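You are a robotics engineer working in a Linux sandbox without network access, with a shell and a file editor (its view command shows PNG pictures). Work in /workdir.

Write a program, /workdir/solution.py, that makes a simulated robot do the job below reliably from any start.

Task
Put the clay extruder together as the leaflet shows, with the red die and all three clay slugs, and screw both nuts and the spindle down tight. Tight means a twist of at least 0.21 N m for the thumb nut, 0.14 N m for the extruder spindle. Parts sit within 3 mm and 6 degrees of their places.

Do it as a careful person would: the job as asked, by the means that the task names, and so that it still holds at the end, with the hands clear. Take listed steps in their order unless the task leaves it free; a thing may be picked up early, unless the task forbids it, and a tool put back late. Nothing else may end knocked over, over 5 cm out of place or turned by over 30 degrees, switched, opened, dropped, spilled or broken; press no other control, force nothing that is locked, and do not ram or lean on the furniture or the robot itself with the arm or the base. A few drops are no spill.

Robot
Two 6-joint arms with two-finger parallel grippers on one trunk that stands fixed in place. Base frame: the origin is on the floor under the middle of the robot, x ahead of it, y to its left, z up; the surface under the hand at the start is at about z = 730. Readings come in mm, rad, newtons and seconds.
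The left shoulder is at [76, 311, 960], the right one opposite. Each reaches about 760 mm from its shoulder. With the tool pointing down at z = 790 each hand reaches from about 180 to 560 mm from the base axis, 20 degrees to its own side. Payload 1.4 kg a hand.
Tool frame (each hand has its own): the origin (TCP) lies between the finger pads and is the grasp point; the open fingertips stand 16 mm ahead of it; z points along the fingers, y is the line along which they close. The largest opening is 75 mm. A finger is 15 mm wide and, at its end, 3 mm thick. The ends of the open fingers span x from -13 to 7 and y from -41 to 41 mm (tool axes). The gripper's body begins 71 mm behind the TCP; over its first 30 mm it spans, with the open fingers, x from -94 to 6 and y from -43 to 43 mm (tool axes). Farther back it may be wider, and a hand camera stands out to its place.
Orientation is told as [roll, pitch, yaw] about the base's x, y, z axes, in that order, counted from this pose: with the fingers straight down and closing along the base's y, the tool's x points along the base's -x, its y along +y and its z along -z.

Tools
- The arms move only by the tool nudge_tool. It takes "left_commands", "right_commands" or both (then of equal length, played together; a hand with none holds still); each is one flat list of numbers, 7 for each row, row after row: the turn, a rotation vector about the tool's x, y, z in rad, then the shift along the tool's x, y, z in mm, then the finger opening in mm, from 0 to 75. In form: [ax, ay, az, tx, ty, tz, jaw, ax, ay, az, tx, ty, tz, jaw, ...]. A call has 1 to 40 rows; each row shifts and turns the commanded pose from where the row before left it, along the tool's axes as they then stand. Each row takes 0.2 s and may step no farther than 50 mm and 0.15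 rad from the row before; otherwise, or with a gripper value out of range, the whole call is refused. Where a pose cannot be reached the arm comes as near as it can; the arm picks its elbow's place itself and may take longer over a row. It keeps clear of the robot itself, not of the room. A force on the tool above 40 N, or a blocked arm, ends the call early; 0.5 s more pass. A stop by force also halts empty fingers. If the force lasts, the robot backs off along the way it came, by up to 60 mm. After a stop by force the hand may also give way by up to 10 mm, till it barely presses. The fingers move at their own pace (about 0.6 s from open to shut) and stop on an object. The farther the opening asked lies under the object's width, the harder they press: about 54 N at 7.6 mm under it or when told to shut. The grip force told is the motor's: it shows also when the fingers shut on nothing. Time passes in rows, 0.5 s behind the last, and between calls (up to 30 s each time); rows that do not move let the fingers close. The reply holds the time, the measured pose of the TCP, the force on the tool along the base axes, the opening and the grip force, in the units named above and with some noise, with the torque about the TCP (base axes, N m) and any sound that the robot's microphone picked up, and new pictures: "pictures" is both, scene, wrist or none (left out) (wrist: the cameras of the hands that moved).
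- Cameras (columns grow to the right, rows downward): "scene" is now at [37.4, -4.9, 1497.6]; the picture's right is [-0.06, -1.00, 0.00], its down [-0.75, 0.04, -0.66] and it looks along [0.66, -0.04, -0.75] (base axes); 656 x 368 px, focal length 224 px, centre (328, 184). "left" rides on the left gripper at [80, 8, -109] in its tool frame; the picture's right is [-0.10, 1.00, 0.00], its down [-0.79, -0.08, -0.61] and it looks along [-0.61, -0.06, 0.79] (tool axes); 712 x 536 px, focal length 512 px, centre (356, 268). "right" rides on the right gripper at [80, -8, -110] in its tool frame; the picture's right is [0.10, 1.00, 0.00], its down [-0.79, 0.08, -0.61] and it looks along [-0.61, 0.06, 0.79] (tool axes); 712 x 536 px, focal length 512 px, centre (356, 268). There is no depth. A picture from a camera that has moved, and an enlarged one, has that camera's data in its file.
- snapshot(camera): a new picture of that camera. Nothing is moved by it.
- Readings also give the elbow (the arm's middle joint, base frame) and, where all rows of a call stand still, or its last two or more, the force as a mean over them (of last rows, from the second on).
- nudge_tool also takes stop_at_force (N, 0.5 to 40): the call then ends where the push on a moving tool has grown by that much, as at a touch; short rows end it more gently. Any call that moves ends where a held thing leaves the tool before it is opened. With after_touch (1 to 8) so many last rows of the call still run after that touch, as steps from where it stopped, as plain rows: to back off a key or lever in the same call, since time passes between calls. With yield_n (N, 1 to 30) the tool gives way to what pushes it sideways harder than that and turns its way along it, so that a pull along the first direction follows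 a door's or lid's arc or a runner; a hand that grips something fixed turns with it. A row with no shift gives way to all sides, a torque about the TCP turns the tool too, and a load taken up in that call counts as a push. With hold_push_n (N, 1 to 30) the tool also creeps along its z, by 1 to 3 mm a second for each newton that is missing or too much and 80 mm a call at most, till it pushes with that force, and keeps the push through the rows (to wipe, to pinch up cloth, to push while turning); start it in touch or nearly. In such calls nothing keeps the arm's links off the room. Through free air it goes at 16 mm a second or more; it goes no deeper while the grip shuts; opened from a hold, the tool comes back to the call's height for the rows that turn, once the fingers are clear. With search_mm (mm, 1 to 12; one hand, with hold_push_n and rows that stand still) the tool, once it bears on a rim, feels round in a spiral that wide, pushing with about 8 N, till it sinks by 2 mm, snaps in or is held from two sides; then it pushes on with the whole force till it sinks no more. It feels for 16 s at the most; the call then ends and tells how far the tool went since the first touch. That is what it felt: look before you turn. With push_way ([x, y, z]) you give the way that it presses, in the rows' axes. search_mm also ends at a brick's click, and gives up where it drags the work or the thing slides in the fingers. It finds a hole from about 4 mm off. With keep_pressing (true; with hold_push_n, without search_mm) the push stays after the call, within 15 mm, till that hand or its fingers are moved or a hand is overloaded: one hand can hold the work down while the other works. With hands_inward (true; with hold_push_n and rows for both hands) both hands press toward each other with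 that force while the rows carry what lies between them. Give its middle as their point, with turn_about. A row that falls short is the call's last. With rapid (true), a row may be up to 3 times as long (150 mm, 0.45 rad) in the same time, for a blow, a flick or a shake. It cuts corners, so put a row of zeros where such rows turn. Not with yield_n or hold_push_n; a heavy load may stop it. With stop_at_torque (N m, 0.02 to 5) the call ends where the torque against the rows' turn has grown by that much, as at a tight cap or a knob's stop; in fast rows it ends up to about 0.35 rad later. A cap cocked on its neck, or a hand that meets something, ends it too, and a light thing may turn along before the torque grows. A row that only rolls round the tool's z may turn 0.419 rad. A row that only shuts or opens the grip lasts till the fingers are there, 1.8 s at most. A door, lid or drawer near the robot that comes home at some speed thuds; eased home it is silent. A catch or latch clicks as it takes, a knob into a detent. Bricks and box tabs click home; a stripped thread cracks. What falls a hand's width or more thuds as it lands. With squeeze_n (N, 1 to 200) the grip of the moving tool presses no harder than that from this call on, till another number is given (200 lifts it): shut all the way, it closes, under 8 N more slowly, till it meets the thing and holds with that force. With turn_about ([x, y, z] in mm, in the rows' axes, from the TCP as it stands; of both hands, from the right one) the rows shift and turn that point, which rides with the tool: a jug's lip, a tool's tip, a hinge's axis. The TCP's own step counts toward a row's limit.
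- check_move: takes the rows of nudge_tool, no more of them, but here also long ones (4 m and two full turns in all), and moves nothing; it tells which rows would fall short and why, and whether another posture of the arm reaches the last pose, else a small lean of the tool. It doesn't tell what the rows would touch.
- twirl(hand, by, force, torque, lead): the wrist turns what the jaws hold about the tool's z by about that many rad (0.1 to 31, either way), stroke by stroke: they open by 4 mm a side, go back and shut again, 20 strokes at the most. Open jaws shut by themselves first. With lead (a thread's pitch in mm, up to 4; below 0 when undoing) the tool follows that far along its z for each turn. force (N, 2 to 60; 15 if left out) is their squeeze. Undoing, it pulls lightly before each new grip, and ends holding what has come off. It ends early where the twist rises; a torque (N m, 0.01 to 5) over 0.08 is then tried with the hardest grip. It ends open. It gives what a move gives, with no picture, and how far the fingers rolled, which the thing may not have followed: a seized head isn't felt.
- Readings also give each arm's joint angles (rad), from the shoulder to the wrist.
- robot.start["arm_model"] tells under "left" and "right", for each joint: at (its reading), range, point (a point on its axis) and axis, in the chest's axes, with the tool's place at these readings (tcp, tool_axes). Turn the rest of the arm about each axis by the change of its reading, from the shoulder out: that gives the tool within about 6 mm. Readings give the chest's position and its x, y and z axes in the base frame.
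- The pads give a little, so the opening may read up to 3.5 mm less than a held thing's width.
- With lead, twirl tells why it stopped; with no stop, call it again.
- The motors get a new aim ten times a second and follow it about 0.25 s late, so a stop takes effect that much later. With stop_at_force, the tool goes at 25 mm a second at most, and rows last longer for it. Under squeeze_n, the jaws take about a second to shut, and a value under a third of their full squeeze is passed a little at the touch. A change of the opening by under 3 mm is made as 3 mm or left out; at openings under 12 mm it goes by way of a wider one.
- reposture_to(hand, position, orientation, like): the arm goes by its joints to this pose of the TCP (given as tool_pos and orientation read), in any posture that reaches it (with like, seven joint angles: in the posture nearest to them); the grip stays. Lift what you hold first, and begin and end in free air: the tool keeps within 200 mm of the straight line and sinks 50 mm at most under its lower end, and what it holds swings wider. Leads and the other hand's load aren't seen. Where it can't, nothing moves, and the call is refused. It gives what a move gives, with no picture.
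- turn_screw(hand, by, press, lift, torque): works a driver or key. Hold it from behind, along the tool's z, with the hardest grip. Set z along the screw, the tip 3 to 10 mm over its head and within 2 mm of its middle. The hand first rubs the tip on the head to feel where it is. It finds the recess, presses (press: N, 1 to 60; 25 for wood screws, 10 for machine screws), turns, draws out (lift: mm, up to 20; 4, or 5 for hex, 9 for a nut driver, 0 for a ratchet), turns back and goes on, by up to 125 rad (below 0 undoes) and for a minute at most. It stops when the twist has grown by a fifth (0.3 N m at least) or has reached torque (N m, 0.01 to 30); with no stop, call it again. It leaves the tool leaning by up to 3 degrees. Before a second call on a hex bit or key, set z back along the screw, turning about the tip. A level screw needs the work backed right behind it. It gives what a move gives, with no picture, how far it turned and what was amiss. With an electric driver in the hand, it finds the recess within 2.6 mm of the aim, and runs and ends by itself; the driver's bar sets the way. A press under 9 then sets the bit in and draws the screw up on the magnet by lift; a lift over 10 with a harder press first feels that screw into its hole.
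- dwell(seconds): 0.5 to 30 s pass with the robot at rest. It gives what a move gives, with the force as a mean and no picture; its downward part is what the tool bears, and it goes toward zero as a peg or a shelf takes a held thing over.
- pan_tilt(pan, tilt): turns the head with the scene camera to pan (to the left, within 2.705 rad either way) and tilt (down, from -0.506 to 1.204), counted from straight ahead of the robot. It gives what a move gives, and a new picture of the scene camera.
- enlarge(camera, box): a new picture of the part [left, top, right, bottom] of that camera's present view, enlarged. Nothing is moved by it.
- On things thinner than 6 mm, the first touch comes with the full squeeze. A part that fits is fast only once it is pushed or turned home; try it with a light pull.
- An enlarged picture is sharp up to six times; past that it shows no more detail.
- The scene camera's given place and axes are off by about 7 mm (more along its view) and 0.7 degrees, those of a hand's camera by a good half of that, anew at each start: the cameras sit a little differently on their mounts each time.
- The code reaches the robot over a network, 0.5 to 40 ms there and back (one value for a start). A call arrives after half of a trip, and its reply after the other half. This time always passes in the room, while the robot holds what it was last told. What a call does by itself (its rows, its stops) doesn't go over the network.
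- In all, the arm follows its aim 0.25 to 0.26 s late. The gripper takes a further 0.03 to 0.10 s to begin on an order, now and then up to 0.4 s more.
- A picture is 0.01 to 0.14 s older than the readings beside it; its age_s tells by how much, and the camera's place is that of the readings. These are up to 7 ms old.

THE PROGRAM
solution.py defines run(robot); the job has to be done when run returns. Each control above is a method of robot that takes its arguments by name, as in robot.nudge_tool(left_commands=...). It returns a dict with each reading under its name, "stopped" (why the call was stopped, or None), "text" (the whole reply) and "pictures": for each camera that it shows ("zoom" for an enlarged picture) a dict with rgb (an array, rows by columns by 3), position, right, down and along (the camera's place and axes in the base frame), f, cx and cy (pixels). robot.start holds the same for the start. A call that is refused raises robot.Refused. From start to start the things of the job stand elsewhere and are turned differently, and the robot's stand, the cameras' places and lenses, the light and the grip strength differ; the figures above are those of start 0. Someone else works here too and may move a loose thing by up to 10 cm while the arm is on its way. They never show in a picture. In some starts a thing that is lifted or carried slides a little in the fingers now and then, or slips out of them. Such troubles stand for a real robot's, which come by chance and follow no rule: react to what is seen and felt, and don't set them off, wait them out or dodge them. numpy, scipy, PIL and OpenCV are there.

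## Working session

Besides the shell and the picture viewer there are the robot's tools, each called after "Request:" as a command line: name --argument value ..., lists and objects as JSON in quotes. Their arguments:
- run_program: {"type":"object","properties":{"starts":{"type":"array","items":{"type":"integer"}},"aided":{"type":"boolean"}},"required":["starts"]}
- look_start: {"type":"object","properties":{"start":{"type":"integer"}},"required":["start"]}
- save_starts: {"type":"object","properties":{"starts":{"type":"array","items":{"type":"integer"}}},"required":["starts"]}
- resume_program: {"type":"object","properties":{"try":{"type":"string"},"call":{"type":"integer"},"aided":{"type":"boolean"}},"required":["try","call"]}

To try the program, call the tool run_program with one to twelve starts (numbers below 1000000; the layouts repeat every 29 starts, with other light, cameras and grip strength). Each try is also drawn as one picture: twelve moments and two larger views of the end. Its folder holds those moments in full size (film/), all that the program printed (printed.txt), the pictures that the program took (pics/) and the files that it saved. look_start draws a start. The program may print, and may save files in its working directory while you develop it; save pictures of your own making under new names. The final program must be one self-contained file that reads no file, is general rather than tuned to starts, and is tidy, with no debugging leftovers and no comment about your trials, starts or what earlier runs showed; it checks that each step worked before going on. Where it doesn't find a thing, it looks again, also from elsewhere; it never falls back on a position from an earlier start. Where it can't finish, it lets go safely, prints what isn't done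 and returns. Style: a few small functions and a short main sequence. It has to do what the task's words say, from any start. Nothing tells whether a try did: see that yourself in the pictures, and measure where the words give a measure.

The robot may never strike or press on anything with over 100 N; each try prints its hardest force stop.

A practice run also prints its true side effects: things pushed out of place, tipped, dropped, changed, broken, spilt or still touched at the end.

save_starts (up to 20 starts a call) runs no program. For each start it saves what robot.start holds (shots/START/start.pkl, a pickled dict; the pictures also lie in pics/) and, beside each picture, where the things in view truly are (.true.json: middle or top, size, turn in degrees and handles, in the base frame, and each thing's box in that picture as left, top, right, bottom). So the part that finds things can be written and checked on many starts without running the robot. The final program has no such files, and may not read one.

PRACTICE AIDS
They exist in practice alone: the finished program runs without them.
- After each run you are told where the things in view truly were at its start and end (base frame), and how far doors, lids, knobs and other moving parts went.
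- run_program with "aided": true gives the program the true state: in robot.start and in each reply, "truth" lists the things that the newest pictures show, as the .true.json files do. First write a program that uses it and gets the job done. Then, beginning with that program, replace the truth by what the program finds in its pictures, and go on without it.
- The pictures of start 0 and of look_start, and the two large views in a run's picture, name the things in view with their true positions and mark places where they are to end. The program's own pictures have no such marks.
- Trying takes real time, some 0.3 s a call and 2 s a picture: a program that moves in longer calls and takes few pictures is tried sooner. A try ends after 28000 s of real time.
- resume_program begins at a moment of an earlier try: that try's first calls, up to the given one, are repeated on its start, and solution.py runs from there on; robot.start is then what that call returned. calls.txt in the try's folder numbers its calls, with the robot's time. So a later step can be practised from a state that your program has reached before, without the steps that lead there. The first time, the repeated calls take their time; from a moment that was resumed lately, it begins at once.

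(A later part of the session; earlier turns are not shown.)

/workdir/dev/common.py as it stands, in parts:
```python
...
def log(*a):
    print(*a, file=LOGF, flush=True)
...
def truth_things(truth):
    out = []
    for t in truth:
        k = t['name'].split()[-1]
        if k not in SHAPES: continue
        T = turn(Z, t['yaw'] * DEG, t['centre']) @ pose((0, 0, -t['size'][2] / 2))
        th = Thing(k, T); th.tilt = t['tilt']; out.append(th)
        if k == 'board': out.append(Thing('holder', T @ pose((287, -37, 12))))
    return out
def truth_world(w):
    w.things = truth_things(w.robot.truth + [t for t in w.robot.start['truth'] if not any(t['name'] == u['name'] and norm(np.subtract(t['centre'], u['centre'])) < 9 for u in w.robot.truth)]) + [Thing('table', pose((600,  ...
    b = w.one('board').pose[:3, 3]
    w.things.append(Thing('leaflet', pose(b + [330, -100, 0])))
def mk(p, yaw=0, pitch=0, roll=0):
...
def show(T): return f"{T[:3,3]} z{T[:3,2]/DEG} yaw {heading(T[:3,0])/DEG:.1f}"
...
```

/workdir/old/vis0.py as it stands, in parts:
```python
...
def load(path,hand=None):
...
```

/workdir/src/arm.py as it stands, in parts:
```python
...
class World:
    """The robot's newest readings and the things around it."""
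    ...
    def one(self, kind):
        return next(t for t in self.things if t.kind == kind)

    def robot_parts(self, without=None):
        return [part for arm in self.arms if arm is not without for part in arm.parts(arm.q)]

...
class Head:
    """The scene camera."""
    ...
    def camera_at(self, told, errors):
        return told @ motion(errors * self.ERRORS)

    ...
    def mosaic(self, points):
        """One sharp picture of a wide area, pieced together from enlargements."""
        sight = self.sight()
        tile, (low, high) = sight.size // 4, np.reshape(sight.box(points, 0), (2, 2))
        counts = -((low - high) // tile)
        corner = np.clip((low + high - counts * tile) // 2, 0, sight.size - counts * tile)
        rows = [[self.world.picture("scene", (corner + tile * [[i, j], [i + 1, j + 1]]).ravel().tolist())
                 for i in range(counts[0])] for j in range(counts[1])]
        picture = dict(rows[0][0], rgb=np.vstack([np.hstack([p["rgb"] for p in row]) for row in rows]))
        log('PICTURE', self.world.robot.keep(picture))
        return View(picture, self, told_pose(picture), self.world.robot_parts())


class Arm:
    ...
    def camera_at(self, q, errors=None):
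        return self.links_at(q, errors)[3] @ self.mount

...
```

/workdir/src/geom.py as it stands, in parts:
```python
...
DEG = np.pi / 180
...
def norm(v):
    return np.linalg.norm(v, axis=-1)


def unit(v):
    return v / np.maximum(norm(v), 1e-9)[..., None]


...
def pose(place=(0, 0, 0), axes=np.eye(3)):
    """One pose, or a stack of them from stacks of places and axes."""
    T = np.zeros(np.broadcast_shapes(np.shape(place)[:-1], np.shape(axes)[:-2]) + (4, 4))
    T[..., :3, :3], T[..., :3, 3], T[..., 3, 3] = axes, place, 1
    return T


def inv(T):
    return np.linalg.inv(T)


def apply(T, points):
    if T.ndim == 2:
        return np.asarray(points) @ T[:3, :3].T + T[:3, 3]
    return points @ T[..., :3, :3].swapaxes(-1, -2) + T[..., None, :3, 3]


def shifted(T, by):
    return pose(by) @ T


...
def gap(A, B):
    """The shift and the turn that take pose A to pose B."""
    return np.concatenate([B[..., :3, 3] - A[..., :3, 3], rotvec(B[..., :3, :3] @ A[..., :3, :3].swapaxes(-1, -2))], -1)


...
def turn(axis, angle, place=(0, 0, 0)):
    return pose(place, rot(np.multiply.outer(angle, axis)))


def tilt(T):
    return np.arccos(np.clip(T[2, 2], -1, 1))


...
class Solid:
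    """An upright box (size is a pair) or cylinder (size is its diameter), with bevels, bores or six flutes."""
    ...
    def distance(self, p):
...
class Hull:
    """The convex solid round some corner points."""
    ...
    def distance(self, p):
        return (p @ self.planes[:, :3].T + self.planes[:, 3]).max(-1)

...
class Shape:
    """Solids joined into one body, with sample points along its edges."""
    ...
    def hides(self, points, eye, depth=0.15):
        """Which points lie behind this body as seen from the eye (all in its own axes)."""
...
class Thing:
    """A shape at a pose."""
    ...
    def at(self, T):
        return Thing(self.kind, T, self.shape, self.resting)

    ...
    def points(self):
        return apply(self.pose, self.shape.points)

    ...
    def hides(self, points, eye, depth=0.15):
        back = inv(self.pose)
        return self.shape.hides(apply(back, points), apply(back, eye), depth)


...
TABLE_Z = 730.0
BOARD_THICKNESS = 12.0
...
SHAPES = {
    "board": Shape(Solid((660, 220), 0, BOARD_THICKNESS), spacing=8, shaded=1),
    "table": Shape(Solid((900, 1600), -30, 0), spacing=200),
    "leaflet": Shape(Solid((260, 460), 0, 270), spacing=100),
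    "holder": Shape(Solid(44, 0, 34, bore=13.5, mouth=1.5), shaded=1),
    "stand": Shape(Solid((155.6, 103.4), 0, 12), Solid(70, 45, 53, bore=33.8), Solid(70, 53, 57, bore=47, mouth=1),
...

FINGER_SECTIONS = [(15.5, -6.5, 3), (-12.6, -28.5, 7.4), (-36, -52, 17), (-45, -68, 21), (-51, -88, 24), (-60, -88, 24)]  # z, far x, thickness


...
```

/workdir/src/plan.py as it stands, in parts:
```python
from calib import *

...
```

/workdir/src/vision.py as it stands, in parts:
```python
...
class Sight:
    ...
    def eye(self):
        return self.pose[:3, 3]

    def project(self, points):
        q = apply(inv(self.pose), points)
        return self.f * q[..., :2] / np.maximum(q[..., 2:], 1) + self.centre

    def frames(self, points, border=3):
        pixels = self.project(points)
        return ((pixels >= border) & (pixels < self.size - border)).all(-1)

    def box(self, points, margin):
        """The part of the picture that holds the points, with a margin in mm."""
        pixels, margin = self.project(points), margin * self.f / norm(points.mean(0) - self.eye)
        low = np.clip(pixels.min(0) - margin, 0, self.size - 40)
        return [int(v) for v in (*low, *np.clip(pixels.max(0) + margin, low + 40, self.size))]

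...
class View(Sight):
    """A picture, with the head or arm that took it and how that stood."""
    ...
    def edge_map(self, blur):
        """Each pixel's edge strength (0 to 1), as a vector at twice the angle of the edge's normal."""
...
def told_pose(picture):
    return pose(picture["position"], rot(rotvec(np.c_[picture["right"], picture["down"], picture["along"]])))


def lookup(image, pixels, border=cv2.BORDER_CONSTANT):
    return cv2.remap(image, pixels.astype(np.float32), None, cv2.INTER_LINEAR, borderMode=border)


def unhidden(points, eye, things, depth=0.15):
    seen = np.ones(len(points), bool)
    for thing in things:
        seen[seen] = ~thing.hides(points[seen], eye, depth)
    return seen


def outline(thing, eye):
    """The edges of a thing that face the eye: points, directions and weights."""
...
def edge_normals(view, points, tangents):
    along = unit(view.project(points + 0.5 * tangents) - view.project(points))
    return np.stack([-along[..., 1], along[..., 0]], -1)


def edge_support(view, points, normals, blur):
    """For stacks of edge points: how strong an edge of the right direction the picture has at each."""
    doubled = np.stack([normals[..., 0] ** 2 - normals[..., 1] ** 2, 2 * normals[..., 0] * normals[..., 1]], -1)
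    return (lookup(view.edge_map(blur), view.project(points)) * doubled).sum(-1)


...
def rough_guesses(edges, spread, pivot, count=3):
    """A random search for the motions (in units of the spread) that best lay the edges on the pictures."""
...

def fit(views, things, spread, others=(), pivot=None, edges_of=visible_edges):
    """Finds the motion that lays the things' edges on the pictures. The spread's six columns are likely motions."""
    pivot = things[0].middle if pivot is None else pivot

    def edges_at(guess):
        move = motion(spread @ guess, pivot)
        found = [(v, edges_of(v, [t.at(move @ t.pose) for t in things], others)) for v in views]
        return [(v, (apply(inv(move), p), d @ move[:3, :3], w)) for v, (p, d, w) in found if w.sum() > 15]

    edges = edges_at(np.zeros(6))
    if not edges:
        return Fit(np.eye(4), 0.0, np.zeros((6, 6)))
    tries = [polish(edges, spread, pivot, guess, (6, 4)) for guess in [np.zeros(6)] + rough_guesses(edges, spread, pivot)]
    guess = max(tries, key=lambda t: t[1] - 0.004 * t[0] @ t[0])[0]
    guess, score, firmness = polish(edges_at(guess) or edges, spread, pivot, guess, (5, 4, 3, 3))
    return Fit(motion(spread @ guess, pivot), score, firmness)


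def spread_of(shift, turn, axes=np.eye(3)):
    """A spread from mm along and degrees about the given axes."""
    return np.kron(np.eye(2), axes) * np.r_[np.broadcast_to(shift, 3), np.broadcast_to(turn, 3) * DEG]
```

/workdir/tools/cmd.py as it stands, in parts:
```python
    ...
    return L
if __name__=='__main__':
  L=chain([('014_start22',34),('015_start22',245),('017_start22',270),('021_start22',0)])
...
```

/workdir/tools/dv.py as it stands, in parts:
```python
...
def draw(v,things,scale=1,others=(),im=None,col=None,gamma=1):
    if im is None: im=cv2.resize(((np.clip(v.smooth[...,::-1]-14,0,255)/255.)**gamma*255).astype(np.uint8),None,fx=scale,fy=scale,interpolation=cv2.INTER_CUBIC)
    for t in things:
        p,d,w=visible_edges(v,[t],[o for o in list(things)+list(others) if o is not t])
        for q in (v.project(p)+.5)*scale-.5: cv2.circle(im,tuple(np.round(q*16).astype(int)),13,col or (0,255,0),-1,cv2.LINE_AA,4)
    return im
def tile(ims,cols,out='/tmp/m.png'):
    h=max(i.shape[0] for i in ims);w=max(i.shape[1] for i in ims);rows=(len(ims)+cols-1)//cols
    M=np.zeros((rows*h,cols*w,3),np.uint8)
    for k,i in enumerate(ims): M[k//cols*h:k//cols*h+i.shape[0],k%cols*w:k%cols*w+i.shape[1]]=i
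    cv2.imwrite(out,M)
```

View /tmp/m.png

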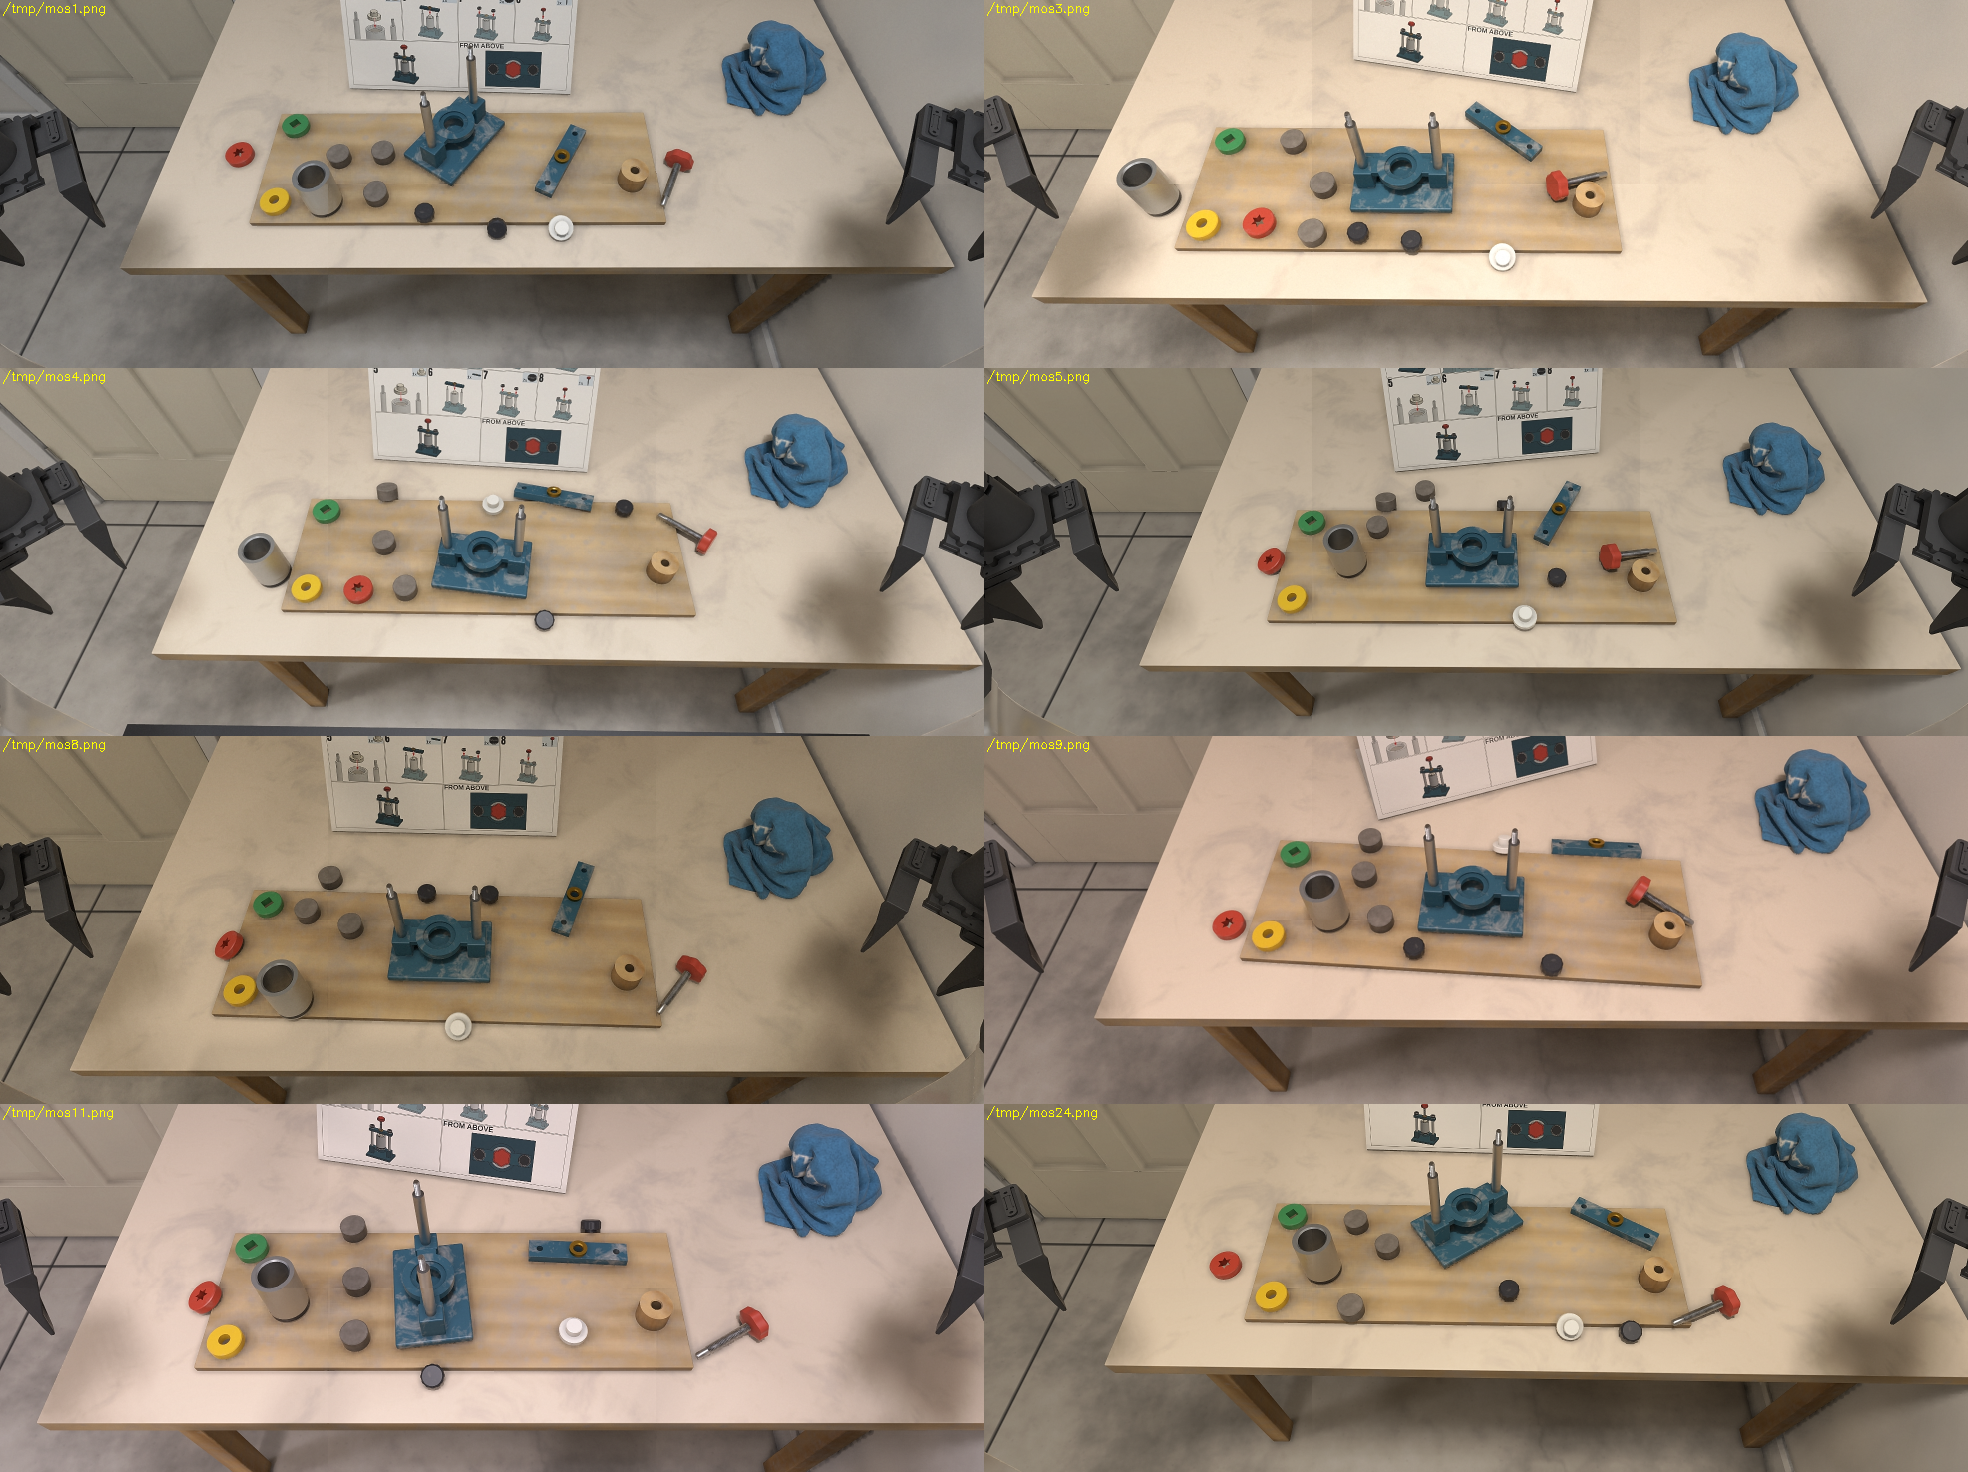

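```bash
cd /workdir && python - <<'E'
s=open('src/arm.py').read()
a=s.index('        rows = [[self.world.picture("scene"');b=s.index("        log('PICTURE'")
s=s[:a]+'''        boxes = [corner + tile * [[i, j], [i + 1, j + 1]] for j in range(counts[1]) for i in range(counts[0])]
        pictures = [self.world.picture("scene", box.ravel().tolist()) for box in boxes]
        tiles = [exposed_like(p["rgb"], self.lens["rgb"][top:bottom, left:right]) for p, ((left, top), (right, bottom)) in zip(pictures, boxes)]
        picture = dict(pictures[0], rgb=np.vstack([np.hstack(row) for row in np.split(np.array(tiles), counts[1])]))
'''+s[b:]
open('src/arm.py','w').write(s)
s=open('src/vision.py').read()
s=s.replace('''def lookup(''','''def exposed_like(image, sample):
    """The image, made as bright as a smaller picture of the same things."""
    return image * np.median((sample + 1.0) / (cv2.resize(image, sample.shape[1::-1], interpolation=cv2.INTER_AREA) + 1.0)).astype(np.float32)


def lookup(''')
open('src/vision.py','w').write(s)
E
cat > dev/scenes.py <<'E'
import sys,glob,pickle,builtins,time,os
sys.path[:0]=['/workdir/src','/workdir/dev','/workdir/tools']
builtins.log=lambda *a:None
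from common import *
from dv import draw,tile
class Fake:
    def __init__(s,start): s.start=start;s.truth=start['truth']
def scene(n,calibrated=True):
    f=sorted(glob.glob(f'/workdir/runs/02[89]_start{n}/overview.pkl')+glob.glob(f'/workdir/runs/030_start{n}/overview.pkl'))[-1]
    pic,_,last=pickle.load(open(glob.glob(os.path.dirname(f)+'/mosaic_*')[0],'rb'));lens,truth=pickle.load(open(f,'rb'))
    st=pickle.load(open(f'/workdir/shots/{n}/start.pkl','rb'))
    w=World(Fake(dict(st,truth=truth)));w.readings=last;w.head.lens=lens
    x0,y0=round(328-pic['cx']/4),round(184-pic['cy']/4);rgb=pic['rgb'].astype(np.float32)
    for j in range(rgb.shape[0]//368):
        for i in range(rgb.shape[1]//656):
            rgb[j*368:j*368+368,i*656:i*656+656]=exposed_like(rgb[j*368:j*368+368,i*656:i*656+656],lens['rgb'][y0+92*j:y0+92*j+92,x0+164*i:x0+164*i+164])
    pic['rgb']=rgb;v=View(pic,w.head,told_pose(pic),w.robot_parts());w.true=truth_things(truth);w.truth=truth
    if not any(t.kind=='board' for t in w.true): w.true+=[t for t in truth_things(json.load(open(f'/workdir/shots/{n}/pics/000_scene.true.json'))['things']) if t.kind in('board','holder')]
    if calibrated:
        c=f'/tmp/head{n}.pkl'
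        if not os.path.exists(c):
            flat=[t for t in w.true if getattr(t,'tilt',0)==0 and t.kind!='leaflet']
            r=fit([v],flat,spread_of([7,7,9],.7,v.pose[:3,:3]),pivot=v.eye);P=inv(r.move)@v.pose
            pickle.dump(gap(np.eye(4),inv(v.pose)@P)/Head.ERRORS,open(c,'wb'))
        w.head.errors=pickle.load(open(c,'rb'));v.pose=w.head.camera_at(v.stance,w.head.errors)
    return w,v
import json
HAVE=[0,1,2,3,4,5,6,7,8,9,10,11,14,24]
E
cat > /tmp/a.py <<'E'
import sys;sys.path.insert(0,'/workdir/dev')
from scenes import *
S={}
for n in HAVE:
    w,v=scene(n)
    g=np.array([(x,y,730) for x in range(300,700,10) for y in range(-450,450,10)],float);g=g[v.frames(g)];g=g[unhidden(g,v.eye,w.true)]
    base=np.median(lookup(v.colours,v.project(g)[None])[0],0);print(n,base,w.head.errors,[ (t['centre'],t['size'],t['tilt']) for t in w.truth if t['name']=='leaflet'])
    S.setdefault('table',[]).append(lookup(v.colours,v.project(g)[None])[0]-base)
    for t in w.true:
        if t.kind=='leaflet' or getattr(t,'tilt',0)>0 and t.kind not in('nut','piston','slug'):continue
        sh=t.shape;p=np.random.uniform(sh.points.min(0),sh.points.max(0),(3000,3));p=apply(t.pose,p[sh.distance(p)<-2][:400])
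        if t.kind=='board':p=p[unhidden(p,v.eye,[o for o in w.true if o is not t])]
        c=lookup(v.colours,v.project(p)[None])[0]-base;k=t.kind
        if k=='die':m=np.median(c,0);k='green' if m[2]>.5 else 'yellow' if m[2]>-.2 else 'red'
        S.setdefault(k,[]).append(c)
for k,c in S.items():
    a=np.concatenate(c);m=np.array([np.median(x,0) for x in c]);print(k,len(c),'pix 10/50/90',np.percentile(a,[10,50,90],axis=0).T.ravel(),'med range',m.min(0),m.max(0))
E
OMP_NUM_THREADS=1 python /tmp/a.py
```

```text
0 [5.38 0.31 0.06] [ 0.77 -1.15 -0.4  -0.63  0.23  0.26] []
1 [5.25 0.23 0.02] [ 0.13 -0.48 -0.16 -0.23 -0.66  0.29] []
2 [5.37 0.27 0.  ] [ 0.12 -1.11 -0.72 -0.02 -0.37  0.16] []
3 [5.45 0.35 0.03] [ 0.11 -0.31  0.02 -0.44 -0.04 -0.59] []
4 [5.37 0.26 0.03] [-0.68  0.54  1.36 -0.41 -0.26 -0.95] []
5 [5.25 0.31 0.04] [-0.4  -0.27  0.43  0.87 -0.23 -0.19] []
6 [5.24 0.21 0.02] [ 0.4   0.2  -0.74  1.05  0.05  0.39] []
7 [5.46 0.38 0.04] [ 0.72  0.27  0.    0.54 -0.69 -0.94] []
8 [5.09 0.45 0.06] [ 0.91 -0.41 -1.36  0.02  0.59 -0.42] []
9 [ 5.19  0.41 -0.02] [ 0.27 -0.37  1.26  0.94 -0.4  -0.13] []
10 [5.31 0.38 0.01] [ 0.09  0.19  0.34  0.05 -1.31  0.5 ] []
11 [ 5.3   0.29 -0.04] [ 0.42 -0.22  0.17  0.21 -0.12  0.1 ] []
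14 [ 5.18  0.44 -0.  ] [ 0.79  1.12  0.56  0.19 -0.37  1.14] []
24 [5.25 0.41 0.05] [-0.08  1.16  0.66 -0.14 -0.07 -1.05] []
table 14 pix 10/50/90 [-0.23  0.    0.1  -0.03  0.    0.11 -0.01  0.    0.03] med range [-0. -0. -0.] [0. 0. 0.]
stand 14 pix 10/50/90 [-1.12 -0.73 -0.46 -1.2  -1.02 -0.1   0.02  0.19  0.25] med range [-0.79 -1.08  0.14] [-0.64 -0.86  0.21]
red 11 pix 10/50/90 [-0.95 -0.67 -0.56  1.17  1.43  1.5  -0.7  -0.67 -0.56] med range [-0.73  1.38 -0.68] [-0.55  1.49 -0.66]
barrel 14 pix 10/50/90 [-1.05 -0.47 -0.31 -0.22  0.1   0.25 -0.03  0.02  0.05] med range [-0.53 -0.04  0.  ] [-0.32  0.22  0.03]
slug 42 pix 10/50/90 [-0.88 -0.49 -0.41 -0.07 -0.04  0.1  -0.04 -0.03 -0.01] med range [-0.73 -0.07 -0.03] [-0.36  0.01 -0.02]
piston 14 pix 10/50/90 [-0.05  0.14  0.24 -0.22 -0.2  -0.13 -0.02 -0.01  0.  ] med range [ 0.06 -0.3  -0.02] [ 0.26 -0.15 -0.  ]
yoke 11 pix 10/50/90 [-1.02 -0.74 -0.46 -1.19 -0.82  1.11  0.04  0.2   0.44] med range [-0.78 -0.91  0.17] [-0.7  -0.64  0.22]
nut 28 pix 10/50/90 [-1.14 -1.   -0.52 -0.32 -0.3  -0.19 -0.09 -0.07 -0.05] med range [-1.15 -0.32 -0.09] [-0.4  -0.21 -0.04]
green 26 pix 10/50/90 [-0.87 -0.6  -0.29 -0.57  1.46  1.88  0.73  0.93  1.03] med range [-0.7  -0.56  0.88] [-0.23  1.89  1.02]
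board 12 pix 10/50/90 [-0.36 -0.22 -0.14  0.19  0.3   0.41  0.02  0.06  0.09] med range [-0.24  0.28  0.04] [-0.2   0.31  0.07]
holder 12 pix 10/50/90 [-0.89 -0.31 -0.15  0.45  0.52  0.76  0.07  0.1   0.12] med range [-0.36  0.49  0.09] [-0.24  0.54  0.11]
```

```bash
cd /workdir && cat > /tmp/a.py <<'E'
import sys;sys.path.insert(0,'/workdir/dev')
from scenes import *
print([t for t in json.load(open('/workdir/shots/14/pics/000_scene.true.json'))['things'] if t['name']=='leaflet'])
w,v=scene(14)
def hit(px,P0,n):
    d=v.pose[:3,:3]@np.r_[(np.array(px)-v.centre)/v.f,1];return v.eye+d*((P0-v.eye)@n)/(d@n)
a,b=[hit(p,np.array([0,0,731.]),Z) for p in((947,186),(1461,186))];print(a,b,norm(a-b))
m=(a+b)/2;c=np.array([740,-178,863.]);u=unit(a-b);up=unit(c-m-((c-m)@u)*u);n=np.cross(u,up);print(up,np.arcsin(up[0])/DEG,norm(c-m))
for p in((1273,93),(1403,93),(1265,173),(1393,173),(944,0),(1492,0),(957,178),(1452,178),(956,74),(1468,74)):
    q=hit(p,m,n)-m;print(p,q@u,q@up)
im=cv2.resize(w.head.lens['rgb'][...,::-1],None,fx=2,fy=2);cv2.imwrite('/tmp/m.png',im[:420,400:1100])
E
OMP_NUM_THREADS=1 python /tmp/a.py
```

```text
[{'name': 'leaflet', 'centre': [740.0, -178.0, 863.0], 'size': [420.0, 193.0, 265.0], 'yaw': -91.0, 'tilt': 0, 'foot_top_z': [730.0, 995.0], 'box': [271, 18, 422, 136]}]
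[652.3   34.09 731.  ] [ 643.99 -389.81  731.  ] 423.9803057937451
[ 0.57 -0.01  0.82] 34.82050342590527 160.8138514371939
(1273, 93) -51.739443994791074 77.43033556396439
(1403, 93) -155.7827783465906 77.30246410854286
(1265, 173) -50.178692654806326 11.076830775205341
(1393, 173) -155.0194442250459 11.058398324005056
(944, 0) 211.81831877385255 151.48674367227596
(1492, 0) -216.79286122761923 150.46044606862745
(957, 178) 203.59173116201595 6.853979091228345
(1452, 178) -203.75975647227975 6.809841995982666
(956, 74) 203.19710683527012 93.1216871407815
(1468, 74) -205.68751069280086 92.51975714827783
```

View /tmp/m.png

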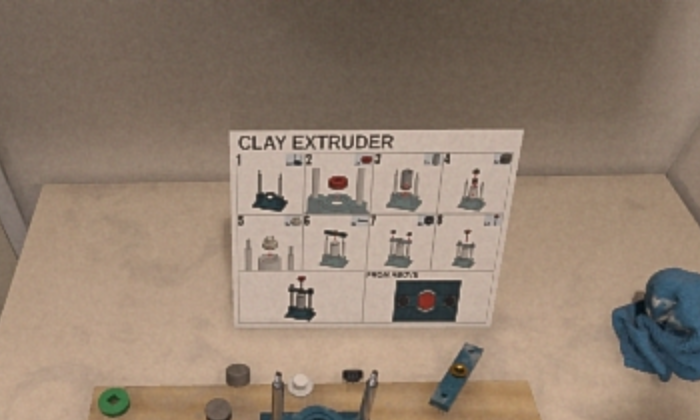

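```bash
cd /workdir && python - <<'E'
s=open('src/geom.py').read()
s=s.replace('''    "leaflet": Shape(Solid((260, 460), 0, 270), spacing=100),
''','''    "leaflet": Shape(Hull([(x, y, z) for x, z in ((0, 0), (186, 265), (193, 0)) for y in (-211, 211)]),
                     Hull([(0.7 * z + x, y, z) for x in (-1, 1) for y in (-155, -51) for z in (9, 63)]), spacing=12),
''')
s=s.replace('''
FINGER_SECTIONS''','''SHAPES["green die"] = SHAPES["yellow die"] = SHAPES["die"]

FINGER_SECTIONS''',1)
open('src/geom.py','w').write(s)
s=open('dev/common.py').read()
s=s.replace("        if k not in SHAPES: continue","        if k not in SHAPES or k == 'leaflet': continue").replace("pose(b + [330, -100, 0])","pose(b + [200, -100, 0])")
open('dev/common.py','w').write(s)
s=open('src/plan.py').read().replace('from calib import *','from survey import *');open('src/plan.py','w').write(s)
E
cat > src/survey.py <<'E'
from calib import *


# ---------------------------------------------------------------- finding things

Look = collections.namedtuple("Look", "count solid colour leeway tilts")  # one solid's colour against the table's; degrees
ANY_TILT = (0, 15, 30, 48, 68, 90, 115, 145, 180)
LOOKS = {
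    "board": Look(1, 0, (-0.22, 0.3, 0.06), (0.2, 0.1, 0.05), (0,)),
    "stand": Look(1, 0, (-0.75, -1.0, 0.19), (0.4, 0.4, 0.15), (0,)),
    "leaflet": Look(1, 1, (-0.9, -0.8, 0.1), (0.4, 0.4, 0.15), (0,)),
    "holder": Look(1, 0, (-0.35, 0.55, 0.1), (0.4, 0.12, 0.05), (0,)),
    "green die": Look(1, 0, (-0.65, -0.56, 0.95), (0.5, 0.5, 0.3), (0, 25)),
    "yellow die": Look(1, 0, (-0.27, 1.7, 0.9), (0.5, 0.5, 0.3), (0, 25)),
    "spindle": Look(1, 2, (-0.67, 1.3, -0.6), (0.5, 0.5, 0.3), (0, 70, 78, 86, 94)),
    "die": Look(1, 0, (-0.67, 1.4, -0.67), (0.5, 0.5, 0.3), ANY_TILT[:6]),
    "yoke": Look(1, 0, (-0.75, -0.9, 0.19), (0.4, 0.45, 0.15), (0, 25, 90, 165)),
    "barrel": Look(1, 1, (-0.7, 0.05, 0.02), (0.4, 0.2, 0.05), (0, 15, 82, 90, 98, 180)),
    "piston": Look(1, 0, (0.1, -0.2, -0.01), (0.25, 0.08, 0.04), ANY_TILT),
    "slug": Look(3, 0, (-0.6, -0.02, -0.03), (0.25, 0.1, 0.04), ANY_TILT[:6]),
    "nut": Look(2, 1, (-1.0, -0.3, -0.07), (0.45, 0.1, 0.05), ANY_TILT),
}
ROUND = ("holder", "green die", "yellow die", "die", "barrel", "piston", "slug", "nut")
SUPPORTS = ("table", "board")
CELL = 4.0
GRID = np.stack(np.meshgrid(np.arange(200, 830, CELL), np.arange(-600, 600, CELL), [TABLE_Z + 20], indexing="ij"), -1)[:, :, 0]


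def resting_axes(kind):
    """The ways in which a thing of this kind may lie."""
    return [turn(Z, yaw) @ turn(X, tilt_ * DEG) for tilt_ in LOOKS[kind].tilts
            for yaw in np.linspace(0, 2 * np.pi, int(24 * np.sin(tilt_ * DEG)) + 1 if kind in ROUND else 60, endpoint=False)]


@functools.cache
def painted(kind):
    """Some points within the solid that has the kind's colour."""
    corners = SHAPES[kind].solids[LOOKS[kind].solid].edges()[:, 0]
    points = np.random.default_rng(0).dirichlet(np.full(len(corners), 3 / len(corners)), 30) @ corners
    return points - points.mean(0) + corners.mean(0)


def settled(world, thing, eye):
    """The thing, slid along the line of sight to where it lies on the table or the board."""
    ray = (thing.middle - eye) / (thing.middle - eye)[2]
    shifts = np.outer(TABLE_Z - thing.points[:, 2].min() + np.linspace(0, BOARD_THICKNESS, 25), ray)
    boards = [t for t in world.things if t.kind == "board" and thing.kind != "board"]
    depth = -boards[0].distance(thing.points + shifts[:, None]).min(1) if boards else np.zeros(1)
    first = np.argmax(depth < 2)
    return thing.at(shifted(thing.pose, shifts[first + np.argmin(np.maximum(depth[first:first + 5], 0))]))


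class Search:
    """Looks for things in one picture."""

    def __init__(self, world, view):
        self.world, self.view, self.pixels = world, view, view.project(GRID)
        self.bare = view.frames(GRID)
        self.cover(view.blockers + world.things)
        self.colours = view.colours - np.median(lookup(view.colours, self.pixels)[self.bare], axis=0)

    def cover(self, things):
        self.bare[self.bare] = unhidden(GRID[self.bare], self.view.eye, [t for t in things if t.kind not in SUPPORTS], depth=-2)

    def likeness(self, kind, pixels):
        return np.exp(-0.25 * norm((lookup(self.colours, pixels) - LOOKS[kind].colour) / LOOKS[kind].leeway) ** 2)

    def seeds(self, kind):
        """Places that have the kind's colour and edges around, best first."""
        size = np.sqrt(np.prod(painted(kind)[:, :2].std(0))) / CELL
        edges = lookup(norm(self.view.edge_map(4)), self.pixels)
        merit = cv2.GaussianBlur(self.likeness(kind, self.pixels) * self.bare, (0, 0), size)
        merit *= np.sqrt(cv2.GaussianBlur(edges * self.bare, (0, 0), 1.5 * size))
        for _ in range(LOOKS[kind].count + 3):
            seed = GRID[np.unravel_index(np.argmax(merit * self.bare), merit.shape)]
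            merit[norm(GRID - seed) < 3 * size * CELL] = 0
            yield seed

    def guesses(self, kind, seed, count=5):
        """The poses near a seed whose outlines and colour match best."""
        view, shape, rng = self.view, SHAPES[kind], np.random.default_rng(0)
        scale, ray = view.f / norm(seed - view.eye), (seed - view.eye) / (seed - view.eye)[2]
        blur = min((2.5, 4, 6, 10), key=lambda b: abs(b - 0.07 * shape.radius * scale))
        shifts = np.array(list(itertools.product(range(-5, 6), range(-5, 6), [0]))) * 1.2 * blur / scale
        offsets, found = view.project(seed + shifts)[:, None] - view.project(seed), []
        for axes in resting_axes(kind):
            inner = apply(axes, painted(kind))
            height = TABLE_Z + BOARD_THICKNESS / 2 - apply(axes, shape.points)[:, 2].min() + inner[:, 2].mean()
            thing = Thing(kind, shifted(axes, seed + ray * (height - seed[2]) - inner.mean(0)))
            points, tangents, weights = outline(thing, view.eye)
            i = rng.choice(len(points), 100, p=weights / weights.sum())
            i = i[~thing.hides(points[i], view.eye)]
            merit = (edge_support(view, points[i] + shifts[:, None], edge_normals(view, points[i], tangents[i]), blur).mean(1)
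                     + 0.3 * self.likeness(kind, view.project(apply(thing.pose, painted(kind))) + offsets).mean(1))
            found.append((merit.max(), shifted(thing.pose, shifts[merit.argmax()])))
        return [Thing(kind, T) for _, T in sorted(found, key=lambda f: -f[0])[:count]]

    def checked(self, thing):
        """The thing, laid onto the picture, and how well its edges and colour match there."""
        others = [t for t in self.world.things if t is not thing]
        size, loose = thing.shape.radius / 30, len(LOOKS[thing.kind].tilts) > 1
        for share in (1, 0.3):
            thing = settled(self.world, thing, self.view.eye)
            lean = (3 + 5 / size) * loose + 0.01
            spread = spread_of([2 + size, 2 + size, 0.01], [lean, lean, 3 + 3 * loose]) * share
            found = fit([self.view], [thing], spread, others, guessing=share == 1 and size > 2)
            thing = thing.at(found.move @ thing.pose)
        inner = apply(thing.pose, painted(thing.kind))
        seen = self.view.frames(inner) & unhidden(inner, self.view.eye, [t for t in others if t.kind not in SUPPORTS] + self.view.blockers)
        colour = (self.likeness(thing.kind, self.view.project(inner)[None])[0] * seen).sum() / (seen.sum() + 3)
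        return found.score, colour, thing

    def find(self, kind):
        """Adds the missing things of a kind to the world."""
        for seed in self.seeds(kind):
            if sum(t.kind == kind for t in self.world.things) >= LOOKS[kind].count:
                break
            tries = [self.checked(t) for t in self.guesses(kind, seed)]
            score, colour, thing = max(tries, key=lambda t: t[0] + 0.3 * t[1] - 0.02 * tilt(t[2].pose))
            log(kind, seed, score, colour, thing)
            if score > 0.5 and colour > 0.35:
                self.world.things.append(thing)
                self.cover([thing])
E
python - <<'E'
s=open('/workdir/src/vision.py').read()
s=s.replace("edges_of=visible_edges):","edges_of=visible_edges, guessing=True):").replace("[np.zeros(6)] + rough_guesses(edges, spread, pivot)]","[np.zeros(6)] + (rough_guesses(edges, spread, pivot) if guessing else [])]")
open('/workdir/src/vision.py','w').write(s)
E
cat > dev/tsurvey.py <<'E'
import sys;sys.path.insert(0,'/workdir/dev')
from scenes import *
def compare(w):
    out=[]
    for t in w.true:
        c=[o for o in w.things if o.kind.endswith(t.kind)]
        if not c: out.append(f'NO {t.kind}');continue
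        mid=apply(t.pose,t.shape.middle);o=min(c,key=lambda o:norm(o.middle-mid));d=o.middle-mid;e=tilt(o.pose)/DEG
        if t.kind in('die','slug'):e=min(e,180-e)
        e-=getattr(t,'tilt',0)
        if norm(d)>4 or abs(e)>6: out.append(f'{t.kind} d{d.round()} tilt {getattr(t,"tilt",0)}{e:+.0f}')
    if not any(t.kind=='leaflet' for t in w.things): out.append('NO leaflet')
    return '; '.join(out)
if __name__=='__main__':
  ims=[];stats={}
  for n in [int(a) for a in sys.argv[1:] if a!='-v'] or HAVE:
    w,v=scene(n);w.things=[Thing('table',pose((600,0,730)))];t0=time.process_time();rec=[]
    builtins.log=lambda *a:rec.append(a)
    import survey;survey.log=builtins.log
    s=Search(w,v)
    for k in LOOKS: s.find(k)
    print(n,f'{time.process_time()-t0:.0f}s',compare(w),'| rejected',[(k,round(a,2),round(b,2)) for k,_,a,b,t in rec if t not in w.things])
    for k,_,a,b,t in rec:
        if t in w.things: stats.setdefault(k,[]).append((a,b))
    im=draw(v,w.things[1:],1);p=v.project(w.one('board').middle if len(w.things)>1 else np.array([470,0,742])).astype(int);x=np.clip(p[0]-650,0,im.shape[1]-1300)
    cv2.imwrite(f'/tmp/s{n}.png',im[:620,x:x+1300])
  print({k:(np.min(v,0).round(2).tolist(),np.median(v,0).round(2).tolist()) for k,v in stats.items()})
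E
OMP_NUM_THREADS=1 python dev/tsurvey.py 14 5 9
```

```text
14 15s barrel d[  7.   3. -11.] tilt 0+2; slug d[138.  44.   1.] tilt 0+3; piston d[126.  -5.  -1.] tilt 0+59; nut d[-1.  0.  1.] tilt 50+11; die d[  5.   4. -12.] tilt 0+1; die d[  8.   4. -12.] tilt 0+1; board d[  -0. -145.    0.] tilt 0+0 | rejected [('holder', np.float64(0.29), np.float64(0.51)), ('spindle', np.float64(0.27), np.float64(0.82)), ('yoke', np.float64(0.48), np.float64(0.68)), ('yoke', np.float64(0.47), np.float64(0.68)), ('yoke', np.float64(0.5), np.float64(0.69))]
5 14s die d[-8. -6. 11.] tilt 18-3; slug d[-33.  71.   7.] tilt 0+21; slug d[60. -7. -5.] tilt 0+21; piston d[-4.  1.  4.] tilt 0+142; yoke d[  67. -372.   -6.] tilt 0+163; nut d[3. 1. 1.] tilt 50+95; spindle d[  6.  -2. -10.] tilt 78-2; board d[ -0. 176.   0.] tilt 0+0; holder d[  9.  -3. -12.] tilt 0+0 | rejected [('stand', np.float64(0.22), np.float64(0.71)), ('holder', np.float64(0.39), np.float64(0.6)), ('holder', np.float64(0.39), np.float64(0.59)), ('spindle', np.float64(0.33), np.float64(0.77)), ('spindle', np.float64(0.31), np.float64(0.78)), ('yoke', np.float64(0.43), np.float64(0.71))]
9 14s slug d[151.  32.   0.] tilt 0+1; slug d[69. -2.  0.] tilt 0+1; piston d[104. 119.   2.] tilt 30+16; yoke d[-3. -0. -2.] tilt 25+139; spindle d[-5.  2.  6.] tilt 78+10; die d[  7.   5. -12.] tilt 0+0 | rejected [('stand', np.float64(0.24), np.float64(0.65)), ('holder', np.float64(0.43), np.float64(0.53)), ('holder', np.float64(0.45), np.float64(0.54)), ('spindle', np.float64(0.28), np.float64(0.82)), ('spindle', np.float64(0.28), np.float64(0.81)), ('barrel', np.float64(0.47), np.float64(0.71)), ('slug', np.float64(0.32), np.float64(0.8)), ('slug', np.float64(0.37), np.float64(0.77))]
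{'board': ([0.51, 0.38], [0.51, 0.4]), 'stand': ([0.8, 0.7], [0.81, 0.72]), 'leaflet': ([0.74, 0.62], [0.76, 0.65]), 'holder': ([0.74, 0.64], [0.92, 0.65]), 'green die': ([0.95, 0.76], [0.95, 0.77]), 'yellow die': ([0.91, 0.73], [0.95, 0.73]), 'spindle': ([0.66, 0.7], [0.7, 0.73]), 'die': ([0.8, 0.78], [0.86, 0.79]), 'yoke': ([0.51, 0.64], [0.82, 0.68]), 'barrel': ([0.61, 0.62], [0.82, 0.64]), 'piston': ([0.51, 0.77], [0.63, 0.78]), 'slug': ([0.52, 0.54], [0.66, 0.76]), 'nut': ([0.72, 0.74], [0.74, 0.82])}
```

```bash
cd /workdir && python - <<'E'
s=open('src/survey.py').read()
a=s.index('    def find(self, kind):')
s=s[:a]+'''    def board_guess(self):
        """The board's pose by the largest patch of its colour."""
        woody = cv2.GaussianBlur(self.likeness("board", self.pixels), (0, 0), 1.5) > 0.6
        woody = cv2.morphologyEx(woody.astype(np.uint8), cv2.MORPH_OPEN, np.ones((5, 5)))
        patch = max(cv2.findContours(woody, cv2.RETR_EXTERNAL, cv2.CHAIN_APPROX_NONE)[0], key=cv2.contourArea)[:, 0]
        middle, (width, length), angle = cv2.minAreaRect(GRID[patch[:, 1], patch[:, 0], :2].astype(np.float32))
        return Thing("board", turn(Z, (angle + 90 * (width < length)) * DEG, (*middle, TABLE_Z + 14)))

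    def find(self, kind):
        """Adds the missing things of a kind to the world."""
        missing, found = LOOKS[kind].count - sum(t.kind == kind for t in self.world.things), []
        for seed in self.seeds(kind):
            if sum(score > 0.8 for score, _ in found) >= missing:
                break
            guesses = [self.board_guess()] if kind == "board" else self.guesses(kind, seed)
            found.append(max(map(self.checked, guesses), key=lambda f: f[0] - 0.02 * tilt(f[1].pose)))
            log(kind, seed, *found[-1])
        for score, thing in sorted(found, key=lambda f: -f[0]):
            if missing and score > 0.6 and all(t.distance(thing.middle) > 3 for t in self.world.things if t.kind not in SUPPORTS):
                self.world.things.append(thing)
                self.cover([thing])
                missing -= 1
'''
s=s.replace("        return found.score, colour, thing","        return found.score * min(0.3 + 1.2 * colour, 1), thing")
open('src/survey.py','w').write(s)
s=open('dev/tsurvey.py').read()
s=s.replace("[(k,round(a,2),round(b,2)) for k,_,a,b,t in rec if t not in w.things]","' '.join(f'{k}:{a:.2f}' for k,_,a,t in rec if t not in w.things and a>.55 and k!='board')").replace("for k,_,a,b,t in rec:","for k,_,a,t in rec:").replace("append((a,b))","append(a)")
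open('dev/tsurvey.py','w').write(s)
E
export OMP_NUM_THREADS=1; (python dev/tsurvey.py 0 1 2 3 4 5 6 > /tmp/o1 &  python dev/tsurvey.py 7 8 9 10 11 14 24 > /tmp/o2; wait); cat /tmp/o1 /tmp/o2
```

```text
0 23s NO stand; barrel d[  7.   6. -11.] tilt 0+2; slug d[-234. -542.   -2.] tilt 0+64; slug d[-356. -535.   -2.] tilt 0+64; slug d[-284. -610.   -2.] tilt 0+64; piston d[ 3.  0. -3.] tilt 26+123; yoke d[-124.   72.   -9.] tilt 0+166; nut d[ 6. -1. -7.] tilt 0+48; nut d[ 6. -2. -6.] tilt 0+65; die d[  6.   6. -12.] tilt 0+1; die d[  8.   6. -12.] tilt 0+1; NO board; holder d[  9.  -2. -12.] tilt 0+0 | rejected leaflet:0.72 leaflet:0.72 yoke:0.55 yoke:0.57 nut:0.74 nut:0.72 nut:0.72
7 24s NO stand; die d[  6.   7. -11.] tilt 0+1; barrel d[  7.   6. -11.] tilt 0+179; slug d[-284. -221.   -2.] tilt 0+74; slug d[-310.  -87.   -2.] tilt 0+74; slug d[-206. -119.   -2.] tilt 0+74; NO piston; NO yoke; nut d[ 6. -1. -8.] tilt 0+30; nut d[-1. -0. -1.] tilt 47-21; die d[  5.   7. -12.] tilt 0+1; die d[  8.   7. -12.] tilt 0+1; NO board; holder d[  8.  -1. -12.] tilt 0+0 | rejected leaflet:0.69 holder:0.73 holder:0.73 yoke:0.58 yoke:0.58 piston:0.58 piston:0.55 nut:0.65 nut:0.65 nut:0.72Traceback (most recent call last):
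  File "/workdir/dev/tsurvey.py", line 25, in <module>
    im=draw(v,w.things[1:],1);p=v.project(w.one('board').middle if len(w.things)>1 else np.array([470,0,742])).astype(int);x=np.clip(p[0]-650,0,im.shape[1]-1300)
                                          ~~~~~^^^^^^^^^
  File "/workdir/src/arm.py", line 26, in one
    return next(t for t in self.things if t.kind == kind)
StopIteration
Traceback (most recent call last):
  File "/workdir/dev/tsurvey.py", line 25, in <module>
    im=draw(v,w.things[1:],1);p=v.project(w.one('board').middle if len(w.things)>1 else np.array([470,0,742])).astype(int);x=np.clip(p[0]-650,0,im.shape[1]-1300)
                                          ~~~~~^^^^^^^^^
  File "/workdir/src/arm.py", line 26, in one
    return next(t for t in self.things if t.kind == kind)
StopIteration
```

```bash
cd /workdir && cat > /tmp/a.py <<'E'
import sys;sys.path.insert(0,'/workdir/dev')
from scenes import *
ims=[]
for n in (0,7,8):
    w,v=scene(n);w.things=[Thing('table',pose((600,0,730)))];s=Search(w,v)
    g=s.board_guess();sc,t=s.checked(g);print(show(g.pose),sc,show(t.pose),show([t for t in w.true if t.kind=='board'][0].pose))
    r=fit([v],[[t for t in w.true if t.kind=='board'][0]],spread_of([1,1,.01],[.01,.01,.3]));print(r.score)
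    ims+=[cv2.cvtColor((cv2.resize(s.likeness('board',s.pixels)[::-1,::-1],None,fx=2,fy=2)*255).astype(np.uint8),8),cv2.resize(draw(v,[t])[:632,300:1500],None,fx=.5,fy=.5)]
tile(ims,2)
E
OMP_NUM_THREADS=1 python /tmp/a.py
```

```text
[ 464. -138.  744.] z[ 0.   0.  57.3] yaw 90.0 0.27584029752705586 [ 469.85 -141.31  730.  ] z[ 0.   0.  57.3] yaw 90.0 [470.  65. 730.] z[ 0.   0.  57.3] yaw -90.0
0.8166137328564134
[414. -72. 744.] z[ 0.   0.  57.3] yaw 90.0 0.43051551527215054 [419.86 -34.74 730.  ] z[ 0.  -0.  57.3] yaw 90.0 [420. 115. 730.] z[ 0.   0.  57.3] yaw -90.0
0.8351696143378081
[ 408. -122.  744.] z[ 0.   0.  57.3] yaw 90.0 0.30439868690928346 [ 414.59 -126.51  730.01] z[ 0.   0.  57.3] yaw 88.6 [420.  69. 730.] z[ 0.   0.  57.3] yaw -91.0
0.7478243636949996
```

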